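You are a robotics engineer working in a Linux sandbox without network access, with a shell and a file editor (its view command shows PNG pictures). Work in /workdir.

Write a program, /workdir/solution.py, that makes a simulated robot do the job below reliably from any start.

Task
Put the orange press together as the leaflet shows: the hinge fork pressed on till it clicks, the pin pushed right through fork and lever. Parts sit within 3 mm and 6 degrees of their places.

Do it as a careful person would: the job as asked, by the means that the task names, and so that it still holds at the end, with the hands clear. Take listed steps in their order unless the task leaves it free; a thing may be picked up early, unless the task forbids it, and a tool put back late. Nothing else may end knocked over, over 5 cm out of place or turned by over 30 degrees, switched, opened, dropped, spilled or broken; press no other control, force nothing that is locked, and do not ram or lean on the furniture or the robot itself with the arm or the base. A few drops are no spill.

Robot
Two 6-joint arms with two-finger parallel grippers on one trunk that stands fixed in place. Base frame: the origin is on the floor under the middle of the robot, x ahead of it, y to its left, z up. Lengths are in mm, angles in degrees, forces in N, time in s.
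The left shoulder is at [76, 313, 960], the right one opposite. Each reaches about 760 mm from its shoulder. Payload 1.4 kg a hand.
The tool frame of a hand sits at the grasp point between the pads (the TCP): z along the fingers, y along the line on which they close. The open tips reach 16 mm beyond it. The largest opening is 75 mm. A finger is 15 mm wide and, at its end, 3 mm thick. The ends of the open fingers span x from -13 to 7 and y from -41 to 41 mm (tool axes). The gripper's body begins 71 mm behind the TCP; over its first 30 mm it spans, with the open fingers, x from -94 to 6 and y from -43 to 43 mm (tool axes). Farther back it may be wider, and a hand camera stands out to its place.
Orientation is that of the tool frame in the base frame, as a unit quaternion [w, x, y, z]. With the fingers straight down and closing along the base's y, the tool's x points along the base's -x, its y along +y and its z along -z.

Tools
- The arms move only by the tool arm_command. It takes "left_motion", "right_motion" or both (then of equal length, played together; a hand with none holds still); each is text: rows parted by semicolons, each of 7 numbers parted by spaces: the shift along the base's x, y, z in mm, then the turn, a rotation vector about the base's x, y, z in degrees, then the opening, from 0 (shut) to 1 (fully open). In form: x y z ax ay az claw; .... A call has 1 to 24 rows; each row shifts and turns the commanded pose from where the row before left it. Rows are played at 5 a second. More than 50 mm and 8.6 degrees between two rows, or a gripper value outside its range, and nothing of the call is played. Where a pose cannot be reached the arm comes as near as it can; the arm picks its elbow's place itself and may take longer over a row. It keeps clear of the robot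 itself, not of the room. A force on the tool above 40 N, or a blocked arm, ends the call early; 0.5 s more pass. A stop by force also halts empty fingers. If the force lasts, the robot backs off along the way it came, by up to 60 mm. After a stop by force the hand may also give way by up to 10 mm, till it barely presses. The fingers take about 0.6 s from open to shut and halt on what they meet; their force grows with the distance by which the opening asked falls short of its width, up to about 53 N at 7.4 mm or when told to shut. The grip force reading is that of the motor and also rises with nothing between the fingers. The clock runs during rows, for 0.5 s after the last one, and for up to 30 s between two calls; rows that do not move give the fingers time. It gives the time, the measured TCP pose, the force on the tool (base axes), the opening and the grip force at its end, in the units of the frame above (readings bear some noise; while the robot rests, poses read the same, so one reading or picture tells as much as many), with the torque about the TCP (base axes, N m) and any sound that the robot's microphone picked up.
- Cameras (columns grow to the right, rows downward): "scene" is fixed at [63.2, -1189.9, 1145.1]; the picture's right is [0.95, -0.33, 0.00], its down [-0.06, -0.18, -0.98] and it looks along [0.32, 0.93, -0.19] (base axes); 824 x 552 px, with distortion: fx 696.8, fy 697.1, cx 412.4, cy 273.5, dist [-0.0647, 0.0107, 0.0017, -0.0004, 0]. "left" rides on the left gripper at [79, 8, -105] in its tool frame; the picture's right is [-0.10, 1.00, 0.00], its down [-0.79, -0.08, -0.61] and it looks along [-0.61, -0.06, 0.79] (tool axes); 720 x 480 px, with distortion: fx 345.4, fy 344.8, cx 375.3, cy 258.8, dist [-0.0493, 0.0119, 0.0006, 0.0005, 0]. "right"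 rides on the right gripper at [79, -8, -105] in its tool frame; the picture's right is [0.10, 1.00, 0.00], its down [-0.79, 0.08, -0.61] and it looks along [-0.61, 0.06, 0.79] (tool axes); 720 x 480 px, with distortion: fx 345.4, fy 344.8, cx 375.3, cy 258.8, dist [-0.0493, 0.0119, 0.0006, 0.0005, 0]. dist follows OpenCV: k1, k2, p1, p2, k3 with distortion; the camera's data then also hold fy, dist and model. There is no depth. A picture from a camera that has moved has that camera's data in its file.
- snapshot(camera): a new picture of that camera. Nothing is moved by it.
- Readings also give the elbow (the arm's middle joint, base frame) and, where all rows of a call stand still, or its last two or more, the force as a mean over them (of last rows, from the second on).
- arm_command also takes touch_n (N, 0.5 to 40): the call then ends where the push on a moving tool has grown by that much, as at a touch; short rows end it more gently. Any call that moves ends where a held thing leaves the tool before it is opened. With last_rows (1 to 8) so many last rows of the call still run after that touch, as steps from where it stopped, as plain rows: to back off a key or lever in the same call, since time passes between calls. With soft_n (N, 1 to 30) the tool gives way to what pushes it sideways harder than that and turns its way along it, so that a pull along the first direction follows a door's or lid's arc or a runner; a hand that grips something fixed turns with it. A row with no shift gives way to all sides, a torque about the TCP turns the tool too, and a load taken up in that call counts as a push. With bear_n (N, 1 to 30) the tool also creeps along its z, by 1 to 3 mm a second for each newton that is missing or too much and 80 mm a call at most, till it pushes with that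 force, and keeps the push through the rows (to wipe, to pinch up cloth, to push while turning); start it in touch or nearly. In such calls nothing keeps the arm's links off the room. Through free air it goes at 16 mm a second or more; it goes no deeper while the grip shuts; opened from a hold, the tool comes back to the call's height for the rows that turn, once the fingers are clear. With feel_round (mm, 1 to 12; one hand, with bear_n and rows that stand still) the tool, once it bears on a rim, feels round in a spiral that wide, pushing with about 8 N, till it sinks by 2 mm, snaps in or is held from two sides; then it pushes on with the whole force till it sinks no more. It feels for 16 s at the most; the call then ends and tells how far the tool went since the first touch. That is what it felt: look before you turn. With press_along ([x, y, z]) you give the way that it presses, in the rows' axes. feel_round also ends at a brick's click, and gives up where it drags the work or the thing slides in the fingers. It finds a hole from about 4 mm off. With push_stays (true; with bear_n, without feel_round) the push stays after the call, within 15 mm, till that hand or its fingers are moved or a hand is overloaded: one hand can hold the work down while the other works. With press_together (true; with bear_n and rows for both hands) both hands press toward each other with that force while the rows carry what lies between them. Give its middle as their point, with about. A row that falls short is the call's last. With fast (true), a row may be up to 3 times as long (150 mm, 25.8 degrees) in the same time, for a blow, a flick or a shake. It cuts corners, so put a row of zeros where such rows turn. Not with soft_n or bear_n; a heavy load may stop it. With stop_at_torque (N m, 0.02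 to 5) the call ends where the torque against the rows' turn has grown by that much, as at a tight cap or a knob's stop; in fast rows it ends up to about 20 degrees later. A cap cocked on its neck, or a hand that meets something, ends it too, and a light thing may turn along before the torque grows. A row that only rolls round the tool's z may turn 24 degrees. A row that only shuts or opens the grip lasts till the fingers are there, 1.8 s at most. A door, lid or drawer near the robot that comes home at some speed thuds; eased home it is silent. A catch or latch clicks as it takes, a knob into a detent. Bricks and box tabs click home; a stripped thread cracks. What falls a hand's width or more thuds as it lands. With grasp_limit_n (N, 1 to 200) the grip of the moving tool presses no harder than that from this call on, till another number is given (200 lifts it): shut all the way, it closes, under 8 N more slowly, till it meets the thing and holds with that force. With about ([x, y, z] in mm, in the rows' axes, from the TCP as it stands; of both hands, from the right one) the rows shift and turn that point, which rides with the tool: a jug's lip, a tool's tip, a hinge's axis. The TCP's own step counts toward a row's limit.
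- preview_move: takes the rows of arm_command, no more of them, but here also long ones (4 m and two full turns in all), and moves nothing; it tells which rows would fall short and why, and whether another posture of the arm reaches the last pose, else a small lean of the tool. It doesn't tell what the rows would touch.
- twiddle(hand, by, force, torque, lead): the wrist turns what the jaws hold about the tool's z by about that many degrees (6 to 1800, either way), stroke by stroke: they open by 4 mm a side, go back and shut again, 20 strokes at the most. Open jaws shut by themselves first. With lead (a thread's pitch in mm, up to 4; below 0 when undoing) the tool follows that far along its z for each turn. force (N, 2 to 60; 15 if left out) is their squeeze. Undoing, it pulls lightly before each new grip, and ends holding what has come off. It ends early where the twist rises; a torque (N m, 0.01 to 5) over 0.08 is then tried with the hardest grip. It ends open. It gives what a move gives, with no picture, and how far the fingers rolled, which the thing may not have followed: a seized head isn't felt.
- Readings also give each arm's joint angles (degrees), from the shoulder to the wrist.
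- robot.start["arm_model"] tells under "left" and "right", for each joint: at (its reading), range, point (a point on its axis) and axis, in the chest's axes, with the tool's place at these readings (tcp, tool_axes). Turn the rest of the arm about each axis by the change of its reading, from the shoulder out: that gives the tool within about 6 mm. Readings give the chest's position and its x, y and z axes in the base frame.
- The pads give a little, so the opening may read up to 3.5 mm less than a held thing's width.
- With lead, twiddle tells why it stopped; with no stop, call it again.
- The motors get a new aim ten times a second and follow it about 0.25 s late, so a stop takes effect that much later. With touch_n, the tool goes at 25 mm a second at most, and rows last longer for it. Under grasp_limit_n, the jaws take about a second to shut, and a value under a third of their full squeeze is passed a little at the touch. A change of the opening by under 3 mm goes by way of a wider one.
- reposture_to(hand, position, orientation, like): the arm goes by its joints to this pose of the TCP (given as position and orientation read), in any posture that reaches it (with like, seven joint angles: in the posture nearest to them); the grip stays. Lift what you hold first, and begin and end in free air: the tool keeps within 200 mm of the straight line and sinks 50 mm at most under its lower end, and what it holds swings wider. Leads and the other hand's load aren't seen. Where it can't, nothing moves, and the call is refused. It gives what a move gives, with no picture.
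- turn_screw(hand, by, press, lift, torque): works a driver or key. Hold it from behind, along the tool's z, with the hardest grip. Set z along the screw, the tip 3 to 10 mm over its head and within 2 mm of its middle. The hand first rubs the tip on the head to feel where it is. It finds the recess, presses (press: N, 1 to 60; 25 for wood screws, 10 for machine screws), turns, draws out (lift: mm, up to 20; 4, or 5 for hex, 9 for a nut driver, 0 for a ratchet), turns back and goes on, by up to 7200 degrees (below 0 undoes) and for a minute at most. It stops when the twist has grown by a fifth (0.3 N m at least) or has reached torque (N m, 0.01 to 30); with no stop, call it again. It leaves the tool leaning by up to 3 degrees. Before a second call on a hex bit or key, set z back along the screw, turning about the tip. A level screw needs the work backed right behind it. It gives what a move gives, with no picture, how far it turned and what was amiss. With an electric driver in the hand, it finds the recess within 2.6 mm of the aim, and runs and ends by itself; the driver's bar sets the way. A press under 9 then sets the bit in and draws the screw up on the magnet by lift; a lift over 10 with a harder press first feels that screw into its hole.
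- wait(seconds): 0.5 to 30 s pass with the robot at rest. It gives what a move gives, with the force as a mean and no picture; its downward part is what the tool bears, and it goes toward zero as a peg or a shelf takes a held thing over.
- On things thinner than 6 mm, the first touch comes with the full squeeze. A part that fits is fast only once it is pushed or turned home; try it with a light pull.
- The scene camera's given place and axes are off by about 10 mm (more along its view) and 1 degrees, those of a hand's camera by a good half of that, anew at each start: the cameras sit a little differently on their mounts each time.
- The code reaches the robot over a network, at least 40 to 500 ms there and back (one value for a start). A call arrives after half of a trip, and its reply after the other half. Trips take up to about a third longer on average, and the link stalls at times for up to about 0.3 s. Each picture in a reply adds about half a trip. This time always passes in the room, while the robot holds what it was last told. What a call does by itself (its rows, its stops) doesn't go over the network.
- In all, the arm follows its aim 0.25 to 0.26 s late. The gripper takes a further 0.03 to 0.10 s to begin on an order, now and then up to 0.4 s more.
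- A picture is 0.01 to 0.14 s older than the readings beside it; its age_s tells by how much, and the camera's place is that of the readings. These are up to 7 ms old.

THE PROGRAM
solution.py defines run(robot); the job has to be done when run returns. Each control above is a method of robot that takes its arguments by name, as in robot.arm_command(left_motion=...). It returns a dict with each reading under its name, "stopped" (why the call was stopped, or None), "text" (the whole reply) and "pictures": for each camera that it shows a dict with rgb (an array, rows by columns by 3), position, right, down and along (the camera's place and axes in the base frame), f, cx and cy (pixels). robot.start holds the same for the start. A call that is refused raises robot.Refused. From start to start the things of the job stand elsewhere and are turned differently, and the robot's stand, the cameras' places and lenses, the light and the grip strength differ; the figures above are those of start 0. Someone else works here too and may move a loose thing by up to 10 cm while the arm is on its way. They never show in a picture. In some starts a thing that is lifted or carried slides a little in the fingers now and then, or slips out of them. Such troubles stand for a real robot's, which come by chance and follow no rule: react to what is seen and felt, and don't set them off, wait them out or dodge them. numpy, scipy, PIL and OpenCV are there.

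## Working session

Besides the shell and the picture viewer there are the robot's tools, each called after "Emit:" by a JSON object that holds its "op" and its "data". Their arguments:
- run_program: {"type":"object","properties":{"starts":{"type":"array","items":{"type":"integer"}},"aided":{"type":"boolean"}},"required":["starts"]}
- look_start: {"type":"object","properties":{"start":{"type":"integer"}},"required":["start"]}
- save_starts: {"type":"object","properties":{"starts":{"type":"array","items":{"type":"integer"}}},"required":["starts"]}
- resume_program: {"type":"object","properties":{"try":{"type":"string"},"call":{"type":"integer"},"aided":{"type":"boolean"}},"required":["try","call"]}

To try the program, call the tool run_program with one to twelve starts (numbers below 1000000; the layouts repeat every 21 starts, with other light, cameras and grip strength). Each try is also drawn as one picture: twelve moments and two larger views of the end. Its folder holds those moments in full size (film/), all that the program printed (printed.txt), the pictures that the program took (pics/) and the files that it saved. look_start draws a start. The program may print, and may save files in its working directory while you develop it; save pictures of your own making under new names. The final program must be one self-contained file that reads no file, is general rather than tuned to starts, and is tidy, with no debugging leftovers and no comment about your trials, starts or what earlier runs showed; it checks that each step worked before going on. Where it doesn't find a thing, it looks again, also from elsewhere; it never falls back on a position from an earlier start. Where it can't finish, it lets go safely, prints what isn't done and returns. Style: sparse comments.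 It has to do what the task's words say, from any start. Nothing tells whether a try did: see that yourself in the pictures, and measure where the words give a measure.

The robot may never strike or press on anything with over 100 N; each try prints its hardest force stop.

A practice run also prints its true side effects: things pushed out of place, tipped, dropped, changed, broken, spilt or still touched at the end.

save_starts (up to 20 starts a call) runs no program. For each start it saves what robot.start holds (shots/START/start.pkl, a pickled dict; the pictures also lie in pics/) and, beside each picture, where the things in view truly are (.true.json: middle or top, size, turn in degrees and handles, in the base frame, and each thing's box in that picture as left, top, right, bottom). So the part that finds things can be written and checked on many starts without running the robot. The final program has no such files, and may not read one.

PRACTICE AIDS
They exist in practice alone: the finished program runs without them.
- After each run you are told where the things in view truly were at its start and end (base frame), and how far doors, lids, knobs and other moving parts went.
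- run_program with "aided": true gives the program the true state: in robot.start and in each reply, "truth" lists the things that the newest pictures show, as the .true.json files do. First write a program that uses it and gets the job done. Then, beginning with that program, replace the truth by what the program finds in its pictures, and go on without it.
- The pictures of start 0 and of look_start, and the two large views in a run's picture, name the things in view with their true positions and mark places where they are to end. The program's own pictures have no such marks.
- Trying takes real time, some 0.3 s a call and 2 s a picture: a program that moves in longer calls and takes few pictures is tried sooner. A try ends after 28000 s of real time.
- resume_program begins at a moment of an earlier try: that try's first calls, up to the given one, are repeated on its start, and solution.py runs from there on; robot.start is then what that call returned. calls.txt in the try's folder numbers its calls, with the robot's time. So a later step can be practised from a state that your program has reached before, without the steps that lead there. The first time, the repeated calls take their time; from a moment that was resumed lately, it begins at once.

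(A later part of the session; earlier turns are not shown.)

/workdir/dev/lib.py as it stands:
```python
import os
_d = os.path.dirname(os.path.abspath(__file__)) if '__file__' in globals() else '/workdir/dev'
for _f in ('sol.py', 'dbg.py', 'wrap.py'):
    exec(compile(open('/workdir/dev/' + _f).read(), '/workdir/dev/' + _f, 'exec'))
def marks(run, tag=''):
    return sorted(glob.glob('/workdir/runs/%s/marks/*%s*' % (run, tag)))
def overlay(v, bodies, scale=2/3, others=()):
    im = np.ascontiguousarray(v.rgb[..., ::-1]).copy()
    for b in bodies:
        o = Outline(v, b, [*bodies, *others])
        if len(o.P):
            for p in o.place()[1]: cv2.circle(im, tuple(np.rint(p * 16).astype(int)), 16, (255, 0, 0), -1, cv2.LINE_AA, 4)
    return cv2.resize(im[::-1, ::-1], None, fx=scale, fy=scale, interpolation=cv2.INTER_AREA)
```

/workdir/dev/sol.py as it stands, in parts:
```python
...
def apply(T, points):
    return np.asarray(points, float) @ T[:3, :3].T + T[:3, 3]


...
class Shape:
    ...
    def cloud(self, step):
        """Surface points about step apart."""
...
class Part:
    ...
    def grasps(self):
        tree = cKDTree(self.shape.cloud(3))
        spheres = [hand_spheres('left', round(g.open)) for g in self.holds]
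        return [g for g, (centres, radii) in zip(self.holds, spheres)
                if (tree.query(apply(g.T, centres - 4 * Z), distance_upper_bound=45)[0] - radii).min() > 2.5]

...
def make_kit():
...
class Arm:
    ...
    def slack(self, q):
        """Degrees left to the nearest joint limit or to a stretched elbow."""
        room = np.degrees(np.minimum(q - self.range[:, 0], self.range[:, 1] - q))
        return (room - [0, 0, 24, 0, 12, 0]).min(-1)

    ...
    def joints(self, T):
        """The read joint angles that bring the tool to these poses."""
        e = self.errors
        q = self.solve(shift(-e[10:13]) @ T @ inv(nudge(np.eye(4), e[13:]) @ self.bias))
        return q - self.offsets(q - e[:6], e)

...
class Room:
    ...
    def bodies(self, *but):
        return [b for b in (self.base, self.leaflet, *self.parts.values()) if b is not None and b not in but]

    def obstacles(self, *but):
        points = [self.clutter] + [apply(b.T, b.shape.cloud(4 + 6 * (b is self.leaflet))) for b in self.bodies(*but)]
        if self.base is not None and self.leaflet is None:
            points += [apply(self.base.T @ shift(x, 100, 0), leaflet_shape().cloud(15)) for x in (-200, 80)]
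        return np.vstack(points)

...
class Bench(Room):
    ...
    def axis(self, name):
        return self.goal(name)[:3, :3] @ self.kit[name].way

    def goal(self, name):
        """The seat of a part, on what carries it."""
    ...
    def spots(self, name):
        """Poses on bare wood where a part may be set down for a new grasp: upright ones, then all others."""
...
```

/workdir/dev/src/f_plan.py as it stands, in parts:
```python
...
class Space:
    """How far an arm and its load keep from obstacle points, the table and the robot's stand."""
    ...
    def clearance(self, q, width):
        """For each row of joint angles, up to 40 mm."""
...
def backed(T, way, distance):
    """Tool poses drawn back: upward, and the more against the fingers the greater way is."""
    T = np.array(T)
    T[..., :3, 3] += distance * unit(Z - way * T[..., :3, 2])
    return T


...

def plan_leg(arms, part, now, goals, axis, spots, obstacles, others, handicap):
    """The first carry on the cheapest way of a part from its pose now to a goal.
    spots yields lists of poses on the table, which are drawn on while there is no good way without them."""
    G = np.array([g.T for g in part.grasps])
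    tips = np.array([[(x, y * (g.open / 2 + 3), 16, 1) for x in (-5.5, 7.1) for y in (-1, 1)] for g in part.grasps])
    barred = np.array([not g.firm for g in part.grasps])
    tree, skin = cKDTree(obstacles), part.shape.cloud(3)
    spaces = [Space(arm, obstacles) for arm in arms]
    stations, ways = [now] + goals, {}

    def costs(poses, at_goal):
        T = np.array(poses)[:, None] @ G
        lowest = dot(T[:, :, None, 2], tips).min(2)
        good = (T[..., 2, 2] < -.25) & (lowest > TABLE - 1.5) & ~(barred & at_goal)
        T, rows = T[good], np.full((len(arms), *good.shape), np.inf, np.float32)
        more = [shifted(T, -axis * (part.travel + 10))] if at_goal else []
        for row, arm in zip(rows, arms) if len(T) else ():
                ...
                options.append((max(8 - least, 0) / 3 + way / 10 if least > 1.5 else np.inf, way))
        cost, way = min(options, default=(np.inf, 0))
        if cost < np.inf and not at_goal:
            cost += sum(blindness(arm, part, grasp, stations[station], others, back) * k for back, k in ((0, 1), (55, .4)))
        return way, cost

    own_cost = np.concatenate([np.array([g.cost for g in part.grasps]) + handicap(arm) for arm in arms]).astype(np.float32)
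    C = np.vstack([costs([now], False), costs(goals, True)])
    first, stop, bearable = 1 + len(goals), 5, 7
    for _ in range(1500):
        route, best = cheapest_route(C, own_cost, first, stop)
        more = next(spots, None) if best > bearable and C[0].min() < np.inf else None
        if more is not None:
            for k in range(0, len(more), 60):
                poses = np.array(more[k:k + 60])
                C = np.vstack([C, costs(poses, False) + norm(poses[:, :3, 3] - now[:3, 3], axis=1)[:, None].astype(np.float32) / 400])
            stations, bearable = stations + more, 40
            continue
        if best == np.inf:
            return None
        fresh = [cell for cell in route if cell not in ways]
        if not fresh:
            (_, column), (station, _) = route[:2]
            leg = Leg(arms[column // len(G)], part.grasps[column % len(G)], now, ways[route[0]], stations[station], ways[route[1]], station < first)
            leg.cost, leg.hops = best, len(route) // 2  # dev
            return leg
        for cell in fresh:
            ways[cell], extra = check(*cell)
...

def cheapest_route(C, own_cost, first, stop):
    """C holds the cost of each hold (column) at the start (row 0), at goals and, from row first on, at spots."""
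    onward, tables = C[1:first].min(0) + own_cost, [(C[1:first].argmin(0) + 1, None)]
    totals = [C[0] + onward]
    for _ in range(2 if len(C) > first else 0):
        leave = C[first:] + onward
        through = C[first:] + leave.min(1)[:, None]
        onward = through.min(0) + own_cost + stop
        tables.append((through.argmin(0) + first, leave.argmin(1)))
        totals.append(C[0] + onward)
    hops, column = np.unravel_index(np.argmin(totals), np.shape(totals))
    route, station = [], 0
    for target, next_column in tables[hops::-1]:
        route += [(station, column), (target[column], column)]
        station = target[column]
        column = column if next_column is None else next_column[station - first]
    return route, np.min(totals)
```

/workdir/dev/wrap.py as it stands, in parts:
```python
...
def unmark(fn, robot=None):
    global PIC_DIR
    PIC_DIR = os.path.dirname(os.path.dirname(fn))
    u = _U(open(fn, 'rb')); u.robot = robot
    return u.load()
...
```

View /tmp/a.png

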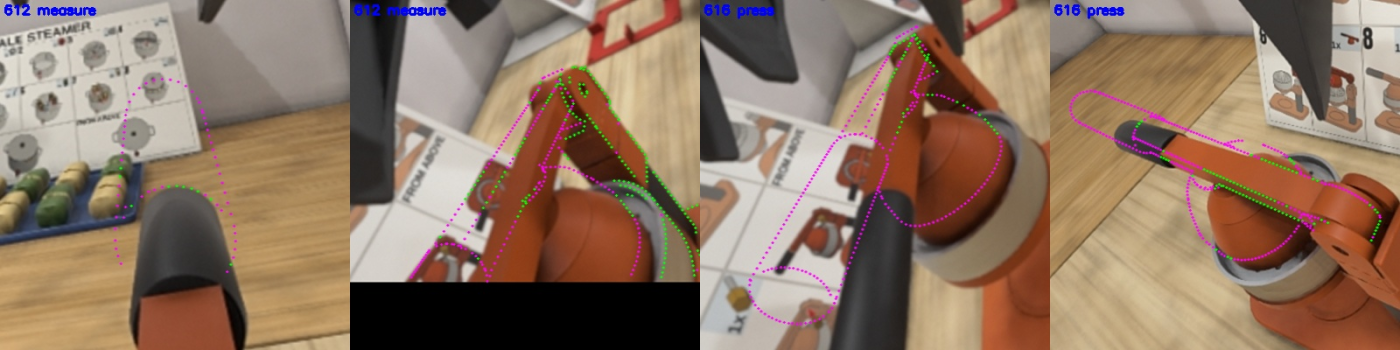

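```bash
cd /workdir/dev; cat > t8.py <<'E'
exec(open('lib.py').read())
import sys
src=open('src/f_plan.py').read()
i=src.index('def plan_leg'); j=src.index('def cheapest_route')
code=src[i:j].replace("        if best == np.inf:\n","        DBG.update(C=C,ways=ways,stations=stations,first=first,G=G,it=_)\n        if best == np.inf:\n").replace("    first, stop, bearable","    DBG['C0']=C.copy(); DBG['check']=check\n    first, stop, bearable")
exec(code)
for run,name in (('020_start46','ring'),('020_start56','pin')):
    job=unmark(marks(run,'plan_'+name)[-1]); DBG={}
    job.kit=make_kit()
    for n,b in job.parts.items(): b.shape=job.kit[n].shape
    part,body=job.kit[name],job.parts[name]
    t=time.time()
    leg=plan_leg(job.arms,part,body.T,[job.goal(name)@S for S in part.alike],job.axis(name),job.spots(name),job.obstacles(body),job.bodies(body),lambda arm:0)
    C0,C=DBG['C0'],DBG['C']; n=len(DBG['G'])
    print(run,leg and (leg.cost,leg.hops),'t %.0f'%(time.time()-t),'iters',DBG['it'],'start cells',np.isfinite(C0[0,:n]).sum(),np.isfinite(C0[0,n:]).sum(),'left',np.isfinite(C[0]).sum(),'goal cells',np.isfinite(C0[1:]).sum(),'left',np.isfinite(C[1:DBG['first']]).sum(),'stations',len(DBG['stations']))
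    for col in np.flatnonzero(np.isfinite(C0[0]))[:8]:
        arm=job.arms[col//n]; g=part.grasps[col%n]; T=body.T@g.T
        q=arm.joints(np.array([T,backed(T,0,25),backed(T,0,55),backed(T,3,55)]))
        print(arm.side,T[:3,3],T[:3,2],np.degrees(q[0]),arm.slack(q),Space(arm,job.obstacles(body)).clearance(q,g.open),Space(arm,apply(body.T,part.shape.cloud(3))).clearance(q,g.open))
    print(job.arms[1].errors[:6]*57.3)
E
python t8.py; cat tplan.py | head -40
```

```text
020_start46 None t 0 iters 0 start cells 0 0 left 0 goal cells 12 left 12 stations 2
[-0.9 -0.9  0.6  0.2 -1.6  0.7]
020_start56 None t 2 iters 17 start cells 10 6 left 0 goal cells 246 left 237 stations 581
left [ 188.1 -173.6  757.1] [-0. -0. -1.] [70.1 68.8 48.  63.5 91.9 51.8] [22.  20.1 15.2 15.3] [-26.   -3.5  18.4  18.6] [-26.   -3.5  18.4  18.6]
left [ 186.7 -173.2  758.2] [ 0.2 -0.1 -1. ] [ 73.   60.5  63.1  51.1 100.3  54.3] [36.9 33.1 28.  29. ] [-26.  -18.9   6.8   0.2] [-26.  -18.9   6.8   0.2]
left [ 183.2 -172.2  758. ] [ 0.3 -0.1 -0.9] [  86.1   53.5   84.9   34.5  111.1 -113.3] [4.7 4.7 4.7 6.4] [-40.  -38.5 -21.  -21. ] [-40.  -38.5 -21.  -21. ]
left [ 185.  -172.7  758.7] [ 0.3 -0.1 -0.9] [ 76.1  55.   74.   40.8 109.2  56.4] [47.2 43.3 38.2 39.4] [-26.  -26.   -7.7  -9.5] [-26.  -26.   -7.7  -9.5]
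left [ 181.6 -171.7  757.7] [ 0.5 -0.1 -0.9] [  89.1   54.2   89.    27.2  121.  -111.6] [6.4 6.4 6.4 9.4] [-40.  -40.  -24.  -28.2] [-40.  -40.  -24.  -28.2]
left [ 183.2 -172.2  758.7] [ 0.5 -0.1 -0.9] [ 79.5  51.4  82.6  31.6 118.6  57.9] [47.4 47.4 47.4 46.8] [-26. -26. -26. -26.] [-26. -26. -26. -26.]
left [ 180.1 -171.3  756.8] [ 0.6 -0.2 -0.8] [  91.8   56.5   91.5   20.2  130.9 -110.6] [ 7.4  7.4  7.4 11.9] [-52. -40. -40. -40.] [-52. -40. -40. -40.]
left [ 181.6 -171.7  758.1] [ 0.6 -0.2 -0.8] [ 82.9  49.6  89.4  22.8 128.3  58.8] [37.7 37.7 37.7 36.7] [-39.7 -26.  -26.  -26. ] [-39.7 -26.  -26.  -26. ]
[-1.2 -0.4  0.3  2.1  1.5 -1.1]
import sys; sys.path.insert(0,'/workdir/dev')
from sol import *
import pickle,time,json,glob
np.set_printoptions(precision=1,suppress=True,linewidth=170)
NAMES={'column sleeve':'sleeve','ring bracket':'ring','juice funnel':'funnel','cone strainer':'strainer','press lever':'lever','hinge pin':'pin','hinge fork':'fork'}
def truth(k,kit):
    th={}
    for f in glob.glob(f'/workdir/shots/{k}/pics/*.true.json'):
        for t in json.load(open(f))['things']: th[t['name']]=t
    out={}
    for n,m in NAMES.items():
        if n not in th: continue
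        t=th[n]; out[m]=pose(rot(Z,t['yaw']),t['centre'])@shift(-kit[m].shape.middle)
        out[m][2,3]=TABLE+kit[m].rests[0][2,3]
    g=np.array(th['clay griddle']['centre'])
    base=pose(rot(Z,-135),(437,-150,740)) if k==14 else pose(rot(Z,-90),(g[0]+125,g[1]+482,740))
    return out,base@shift(62.5,0,0)
if __name__=='__main__':
  kit=make_kit(); B=base_shape(); L=leaflet_shape()
  for k in map(int,sys.argv[1:]):
    class R: start=pickle.load(open(f'/workdir/shots/{k}/start.pkl','rb'))
    arms=[Arm(R,s) for s in ('left','right')]
    T,base=truth(k,kit)
    line=f'{k} {base[:2,3]}'
    fixed=np.vstack([apply(base,B.cloud(4))]+[apply(base@shift(-62+d,115,0),L.cloud(12)) for d in (-100,100)])
    for n,p in kit.items():
        if n not in T: line+=f' | {n} -'; T[n]=base@p.seat; continue
        obst=np.vstack([fixed]+[apply(T[m],kit[m].shape.cloud(4)) for m in T if m!=n])
        goals=[base@p.seat@pose(rot(Z,360/p.turns*j)) for j in range(p.turns)]
        spots=[pose(rot(Z,a),(x,y,TABLE))@shift(-p.anchor*[1,1,0])@p.rests[0] for x in range(300,560,60) for y in range(-330,340,60) for a in (range(0,360//p.turns,30))]
        way=p.way; p.way=base[:3,:3]@way
        t=time.time(); leg=plan_leg(arms,p,T[n],goals,spots,obst,lambda a:0); p.way=way
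        if leg is None: line+=f' | {n} NONE'
        else: line+=f' | {n[:3]} {leg.arm.side[0]} h{leg.hops} c{leg.cost:.1f} t{np.degrees(np.arccos(-leg.grasp.T[2,2])):.0f} {time.time()-t:.0f}s'
        T[n]=goals[0]
    print(line,flush=True)
```

View /workdir/runs/020_start56/film.png

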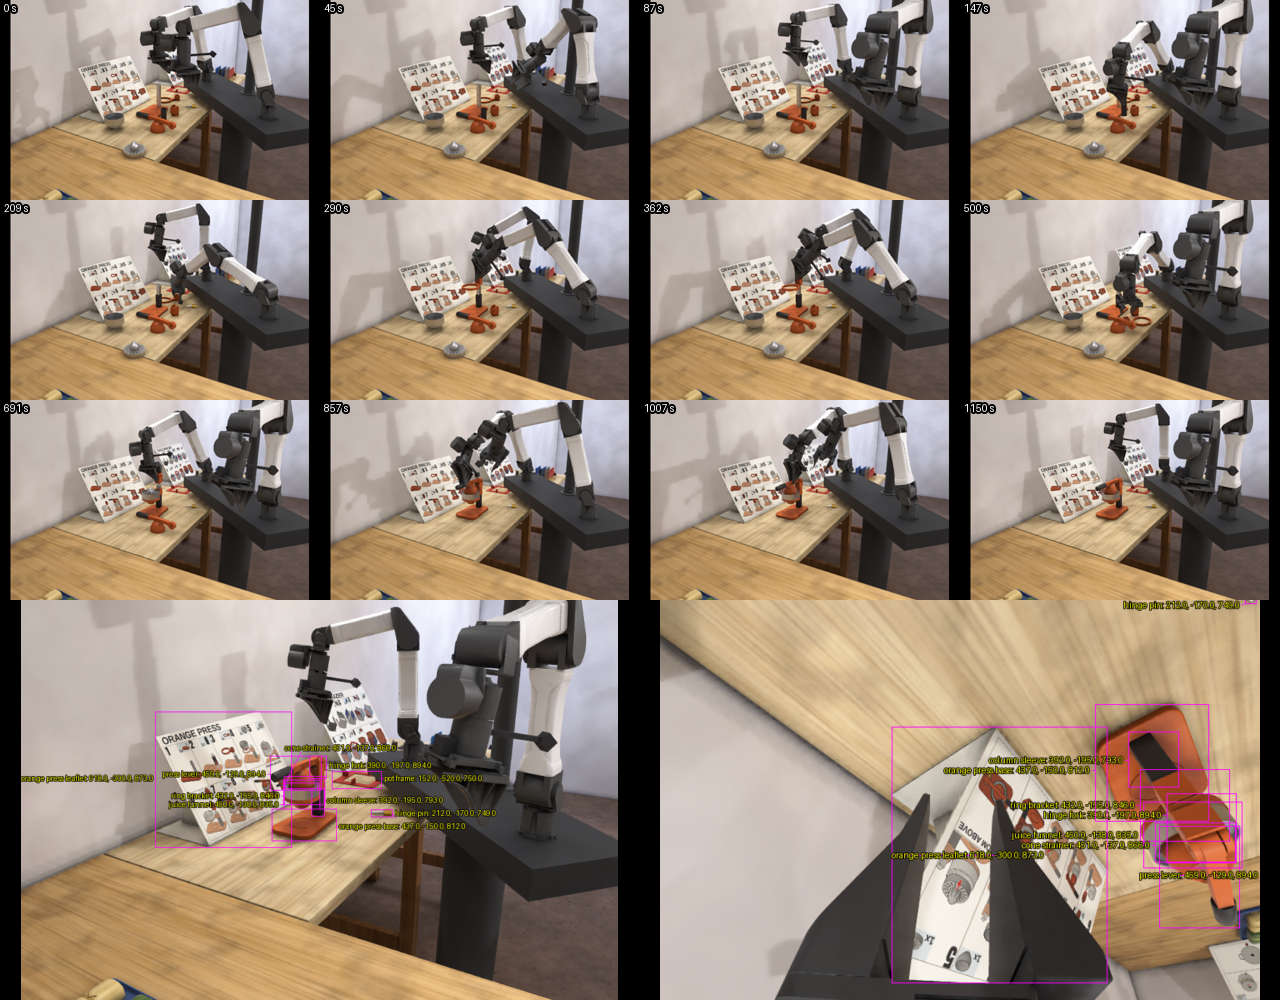

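```bash
cd /workdir/dev; ls; wc -l src/*
```

```text
a_geo.py
adopt.py
b_mesh.py
brief.py
build.py
c_vision.py
crops.py
dbg.py
e1.py
e2.py
e3.py
e4.py
ed.py
expl_head.py
kin.py
lg.py
lib.py
old
p1.py
p2.py
partfit.py
partfit2.py
pm.py
refit.py
refit_shapes.py
res.py
sag.py
sh.py
shapefit.py
sol.py
src
t1.py
t2.py
t3.py
t4.py
t5.py
t6.py
t7.py
t8.py
tfind.py
tplan.py
wrap.py
x1.py
x2.py
x3.py
x4.py
x5.py
  103 src/a_geo.py
   95 src/b_mesh.py
  208 src/c_kit.py
  317 src/d_vision.py
  285 src/e_arm.py
  196 src/f_plan.py
  105 src/g_find.py
  148 src/h_room.py
  269 src/i_parts.py
  240 src/j_job.py
 1966 total
```

```bash
cd /workdir/dev; cat src/a_geo.py src/c_kit.py
```

```text
"""Assembles the orange press: sleeve, ring bracket, funnel, strainer, fork, lever, pin."""
from contextlib import suppress
from functools import cached_property, lru_cache

import cv2
import numpy as np
from scipy.optimize import least_squares
from scipy.spatial import cKDTree
from scipy.spatial.transform import Rotation

X, Y, Z = np.eye(3)
norm = np.linalg.norm


# ---------------------------------------------------------------- geometry

def rotv(v):
    return cv2.Rodrigues(np.array(v, float))[0]


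def logr(R):
    return Rotation.from_matrix(R).as_rotvec()


def rot(axis, degrees):
    return rotv(axis * np.radians(degrees))


def pose(R=np.eye(3), p=(0, 0, 0)):
    T = np.eye(4)
    T[:3, :3], T[:3, 3] = R, p
    return T


def rigid(M):
    """The rotation nearest to M."""
    U, _, Vt = np.linalg.svd(M)
    return U @ Vt


def shift(*p):
    return pose(p=p[0] if len(p) == 1 else p)


def shifted(T, d):
    return shift(d) @ T


def inv(T):
    return pose(T[:3, :3].T, -T[:3, :3].T @ T[:3, 3])


def apply(T, points):
    return np.asarray(points, float) @ T[:3, :3].T + T[:3, 3]


def nudge(T, d):
    """T shifted by d[:3] and turned about its own origin by d[3:], in outer axes."""
    return pose(rotv(d[3:]) @ T[:3, :3], T[:3, 3] + d[:3])


def gap(A, B):
    """The nudge that takes A to B."""
    return np.r_[B[:3, 3] - A[:3, 3], logr(B[:3, :3] @ A[:3, :3].T)]


def apart(A, B):
    d = gap(A, B)
    return norm(d[:3]), np.degrees(norm(d[3:]))


def unit(v):
    return v / np.maximum(norm(v, axis=-1, keepdims=True), 1e-9)


def cross(a, b):
    return a[..., [1, 2, 0]] * b[..., [2, 0, 1]] - a[..., [2, 0, 1]] * b[..., [1, 2, 0]]


def dot(a, b):
    return (a * b).sum(-1)


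def turned(v, axis, angle):
    c, s = np.cos(angle)[..., None], np.sin(angle)[..., None]
    return v * c + cross(axis, v) * s + axis * dot(axis, v)[..., None] * (1 - c)


def angle_about(axis, u, v):
    return np.arctan2(dot(axis, cross(u, v)), dot(u, v) - dot(axis, u) * dot(axis, v))


def heading(T):
    return np.degrees(np.arctan2(T[1, 0] - T[0, 1], T[0, 0] + T[1, 1]))


def skew(v):
    return np.array([[0, -v[2], v[1]], [v[2], 0, -v[0]], [-v[1], v[0], 0]])


def aim(yaw, tilt=0, roll=0):
    """Fingers down, leaning by tilt toward the heading yaw, then rolled."""
    return rot(Z, yaw) @ rot(Y, -tilt) @ np.diag([-1., 1., -1.]) @ rot(Z, roll)


# ---------------------------------------------------------------- the kit and the hand
# Every part's frame has the axes of the finished press: x from ring to column, z up.

ALONG_Y = pose(np.array([[1., 0, 0], [0, 0, -1], [0, 1, 0]]))
RING_X = -79.4
EYE_Z = 44
HOLE_Z = 41.2
FORK_Z = 127


def base_shape():
    plate = rounded(np.array([[-155., -65], [29.9, -49.9], [29.9, 49.9], [-155, 65]]), (29.6, 20, 20, 29.6))
    column = [level(square(side), z) for side, z in ((17.9, 15), (17.9, 142.9), (14.7, 145))]
    return Shape(prism(plate, 3.2, 15, ORANGE, 2.2), loft(column, STEEL, .3))


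@lru_cache(maxsize=None)
def leaflet_shape():
    return Shape(moved(prism(rect(-210, 210, 0, 2), 0, 306, GREY), pose(rot(X, -30))))


def sleeve_shape():
    return Shape(prism(rounded(square(26.6), [3.1] * 4, 4), 0, 74, BLACK, .3, rounded(square(18.9), [.2] * 4, 4)))


def ring_shape():
    return Shape(prism(square(29.4), 0, 34.5, ORANGE, .7, square(18.1)),
                 prism(circle(47.5, 48, RING_X), .6, 10.4, ORANGE, .1, circle(39.6, 48, RING_X)),
                 prism(rect(RING_X + 41.5, -14, -10.8, 10.8), .6, 10.4, ORANGE))


def funnel_shape():
    profile = [(9, 0), (9, 4.4), (38.7, 22.2), (38.7, 34.3), (46.8, 34.3), (46.8, 62.1), (44.2, 62.1), (44.2, 37.3),
               (36.4, 37.3), (36.4, 22.5), (6.2, 5), (6.2, 0)]
    return Shape(lathe(profile, STEEL, 48, hollow=True))


def strainer_shape():
    cone = [(19.5, 19.1), (19.4, 28), (16.3, 37), (9.2, 45.5), (.5, 50.5)]
    return Shape(prism(circle(43, 48), 0, 19.1, STEEL, .3), lathe(cone, STEEL, 20))


def fork_shape():
    a = np.radians(np.arange(0, 181, 15))
    cheek = np.r_[np.c_[14.9 * np.cos(a), HOLE_Z + 14.9 * np.sin(a)], [[-14.9, 24], [0, 24], [14.9, 24]]]
    hole = np.roll(circle(4.2, 16, 0, HOLE_Z), 2, 0)
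    return Shape(prism(square(29.3), 0, 24.9, ORANGE, 1), prism(rect(16.8, 20.8, -14.9, 14.9), 12.6, 44.2, ORANGE, 1),
                 *[moved(prism(cheek, y, y + 6.25, ORANGE, .3, hole), ALONG_Y) for y in (8.75, -15)])


BAR = shift(0, 0, EYE_Z) @ pose(rot(Y, 2.6))


def lever_shape():
    dome = [(35.6, 0), (34.8, 13), (29.9, 26), (24.6, 36.2), (13.7, 46.2), (13.7, 48)]
    return Shape(moved(prism(circle(16.5, 24, 0, EYE_Z), -7.9, 7.9, ORANGE, .3, circle(4.3, 24, 0, EYE_Z)), ALONG_Y),
                 moved(prism(rect(-129, -8, -8, 8), -1.4, 14.4, ORANGE, .3), BAR),
                 moved(prism(circle(11.7, 24, -5.9), -196.8, -127.7, BLACK, 2.4), BAR @ pose(rot(Y, 90))),
                 lathe(dome, ORANGE, 32, -79.1))


def pin_shape():
    lay = pose(rot(X, -90))
    return Shape(moved(prism(circle(10.4, 6), -22, 0, GOLD, .3), lay),
                 moved(lathe([(3.85, 0), (3.85, 34.8), (2.9, 35.8)], STEEL, 20), lay))


def blade(z, outer):
    z, outer = [16, -10.7, -25] + z, [3, 7.6, 13.5] + outer
    back, inner = [-5.5, -28.5, -42.4, -75, -92], [0, .6, 2, 3.2, 6.4]
    return loft([level(rect(b, 7.1, i, o), h) for h, b, i, o in zip(z, back, inner, outer)], BLACK, .5)


@lru_cache(maxsize=None)
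def hand_shape(side, width):
    """The fingers at an opening, in the tool frame. The two hands mirror each other."""
    mirror, out = np.diag([1., -1, 1, 1]), shift(0, width / 2, 0)
    pieces = [moved(blade([-49, -63.3], [23.5, 23.6]), out), moved(blade([-53.2, -61.4], [25.3, 25.2]), mirror @ out),
              moved(prism(rect(-35, 6.2, -35.1, 24.3), -69.3, -62.3, BLACK, .5), out),
              prism(rect(-94, 3, -43, 43), -100, -72, OTHER), prism(rect(-40, -10, -43, 43), -72, -66, OTHER),
              lathe([(30, -190), (30, -100)], OTHER, 10, -44)]
    return Shape(*[moved(p, mirror) if side == 'right' else p for p in pieces])


@lru_cache(maxsize=None)
def hand_spheres(side, width):
    skin = hand_shape(side, width).cloud(7)
    skin = skin[skin[:, 2] > -70]
    skin = skin[(skin[:, 2] > -15) | (np.arange(len(skin)) % 3 == 0)]
    y = 8 if side == 'left' else -8
    balls = [(x, y, -87, 21) for x in (-78, -44, -10) for y in (-28, 0, 28)]
    balls += [(-44, 0, z, 40) for z in (-112, -135, -160)] + [(x, y, -112, 12) for x in (10, 30, 50)] + [(85, y, -112, 26)]
    balls = np.array(balls, float)
    return np.r_[skin, balls[:, :3]], np.r_[np.zeros(len(skin)), balls[:, 3]]


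class Grasp:
    """The tool frame T in a part's frame. Only a firm grasp may put the part in its seat."""

    def __init__(self, T, width, spare, cost, firm):
        self.T, self.width, self.open, self.cost, self.firm = T, width, min(width + spare, 75), cost, firm


def pinches(point, closing, width, past, most=180, step=10, toward=-Z, floor=None, spare=24, cost=0., firm=True):
    """Grasps that close on a point, at leans of up to most. The tips go past it by so much, or down to a floor."""
    grasps = []
    for lean in np.radians(np.arange(-most, min(most + 1, 180), step)):
        approach = turned(toward, closing, lean)
        if floor is not None:
            past = (point[2] - floor - 6.3 * abs(np.sin(lean))) / np.cos(lean)
        for c in (closing, -closing):
            R = np.c_[cross(c, approach), c, approach]
            grasps.append(Grasp(pose(R, point - R @ [1, 0, 16 - past]), width, spare, cost, firm))
    return grasps


def copies(grasps, poses):
    return [Grasp(T @ g.T, g.width, g.open - g.width, g.cost, g.firm) for T in poses for g in grasps]


def spins(axis, step, span=360):
    return [pose(rot(axis, a)) for a in range(0, span, step)]


def resting(shape, up):
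    """The pose of a shape on a plane at height 0, with its direction up pointing up."""
    up = unit(np.array(up, float))
    R = rotv(unit(cross(up, Z) + 1e-6 * X) * np.arccos(up[2]))
    return pose(R, (0, 0, -(shape.V @ up).min()))


class Part:
    """A part comes to its seat along way, over the length travel, mouth first. It looks the same in the poses alike.
    blob is the colour, size and place of the patch by which it is spotted; ups are the ways it lies if it falls.
    It is a close fit in the directions tight, and is pushed toward stop as well as along its way.
    The command may run ahead of it by shove at most, which limits the push."""

    def __init__(self, shape, weight, seat, travel, blob, grasps, ups, alike=(np.eye(4),), mouth=(0, 0, 0),
                 way=-Z, tight=(X, Y), stop=0 * X, shove=45):
        self.shape, self.weight, self.seat, self.travel = shape, weight, shift(seat), travel
        self.way, self.tight, self.stop, self.shove = way, np.array(tight), stop, shove
        self.colour, self.size, self.anchor = blob[0], blob[1], np.array(blob[2], float)
        self.holds, self.alike, self.round, self.mouth = grasps, alike, len(alike) > 12, np.array(mouth, float)
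        self.rests = [resting(shape, up) for up in [Z, *ups]]

    @cached_property
    def grasps(self):
        tree = cKDTree(self.shape.cloud(3))
        spheres = [hand_spheres('left', round(g.open)) for g in self.holds]
        return [g for g, (centres, radii) in zip(self.holds, spheres)
                if (tree.query(apply(g.T, centres - 4 * Z), distance_upper_bound=45)[0] - radii).min() > 2.5]

    def turns(self, rest):
        """How many headings look the same when it lies as rest."""
        return sum((rest @ S)[2, :3] @ rest[2, :3] > .999 for S in self.alike)

    def twin(self, T, like):
        """The change of the part's frame that brings the pose T nearest to like and leaves its looks."""
        M = inv(T) @ like
        if self.round:
            return pose(rot(Z, heading(M)))
        return min(self.alike, key=lambda S: apart(S, M)[1])


BASE = Part(base_shape(), 0, (0, 0, 0), 0, (ORANGE, 130, (-62, 0, 15)), [], [])
BASE.rests = [np.eye(4)]


def make_kit():
    at = lambda *p: np.array(p, float)
    ends = [np.eye(4), pose(rot(X, 180), 74 * Z)]
    tube = pinches(at(0, 0, 64), Y, 26.5, 9, 120, cost=.4) + pinches(at(0, 0, 52), Y, 26.5, 9, 80)
    collar = pinches(at(0, 0, 18), Y, 30, 11) + pinches(at(0, 0, 26), X, 30, 9, 60, spare=20, cost=.5)
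    band = (pinches(at(-43.5, 0, 5.3), X, 8, 2.5, step=30, cost=2, firm=False)
            + pinches(at(-43.5, 0, 5.5), Z, 9.6, 8, 60, 30, X, cost=3, firm=False))
    band = copies(band, [pose(rot(Z, a), RING_X * X) for a in range(-120, 121, 30)])
    rim = pinches(at(45.4, 0, 54), X, 3, 10, 70, spare=22)
    spout = pinches(at(0, 0, 2), X, 18, 2, 60, 30, Z, cost=3, firm=False)
    cone = pinches(at(0, 0, 27), X, 38, 0, 50, floor=20, spare=18)
    edge = pinches(at(33, 0, 9.5), Z, 19, 6, 60, 30, -X, spare=20, cost=2, firm=False)
    cheeks = (pinches(at(0, 0, 29), Y, 30, 12) + pinches(at(0, 0, 15), Y, 30, 10, cost=.8)
              + pinches(at(3, 0, 21), X, 35.5, 10, cost=.8))
    bar = [g for x in (-60, -85, -110) for g in pinches(at(x, 0, 6.5), Y, 16, 8, 60, cost=abs(x + 85) / 50)]
    handle = copies(pinches(at(-142, 0, 0), Y, 23, 9, 45, 15, cost=2), spins(X, 15))
    head = pinches(at(0, -13.5, 0), X, 20.5, 0, 50, floor=-8.5)
    flats = pinches(at(0, -11, 0), Z, 18, 8, 180, 20, X, cost=2)
    return {
        'sleeve': Part(sleeve_shape(), 0.3, (0, 0, 16), 129, (BLACK, 30, (0, 0, 40)),
                       copies(copies(tube, spins(Z, 90, 180)), ends), [X], [S @ E for E in ends for S in spins(Z, 90)]),
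        'ring': Part(ring_shape(), 0.8, (0, 0, 89.7), 55.3, (ORANGE, 32, (0, 0, 20)), collar + band,
                     [(.21, 0, -.98), (-.36, .93, 0), (-.36, -.93, 0)]),
        'funnel': Part(funnel_shape(), 0.9, (RING_X, 0, 66.1), 35, (GREY, 85, (0, 0, 50)),
                       copies(rim, spins(Z, 20)) + copies(spout, spins(Z, 30, 180)), [(.6, 0, .8), X, -Z], spins(Z, 20),
                       mouth=(0, 0, 22)),
        'strainer': Part(strainer_shape(), 0.6, (RING_X, 0, 103.2), 25, (GREY, 85, (0, 0, 20)),
                         copies(cone, spins(Z, 20, 180)) + copies(edge, spins(Z, 20)), [(.59, 0, -.81), X], spins(Z, 20)),
        'fork': Part(fork_shape(), 0.4, (0, 0, FORK_Z), 145 - FORK_Z, (ORANGE, 34, (0, 0, 25)), cheeks,
                     [Y, -Y, X, -X, (-.58, 0, -.81), (-.9, 0, .43)]),
        'lever': Part(lever_shape(), 2, (0, 0, FORK_Z + HOLE_Z - EYE_Z), 31.4, (ORANGE, 65, (-79, 0, 25)),
                      copies(bar, [BAR]) + copies(handle, [BAR @ shift(0, 0, 5.9)]),
                      [(-.02, .85, -.53), (-.02, -.85, -.53), (-.06, 0, -1)], mouth=(0, 0, EYE_Z - 12),
                      tight=[Y], stop=X),
        'pin': Part(pin_shape(), 0.2, (0, -15, FORK_Z + HOLE_Z), 36, (GOLD, 22, (0, -11, 0)),
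                    copies(head, spins(Y, 60)) + copies(flats, spins(Y, 60, 180)), [Y], spins(Y, 60), (0, 36, 0),
                    way=Y, tight=(X, Z), shove=16),
    }
```

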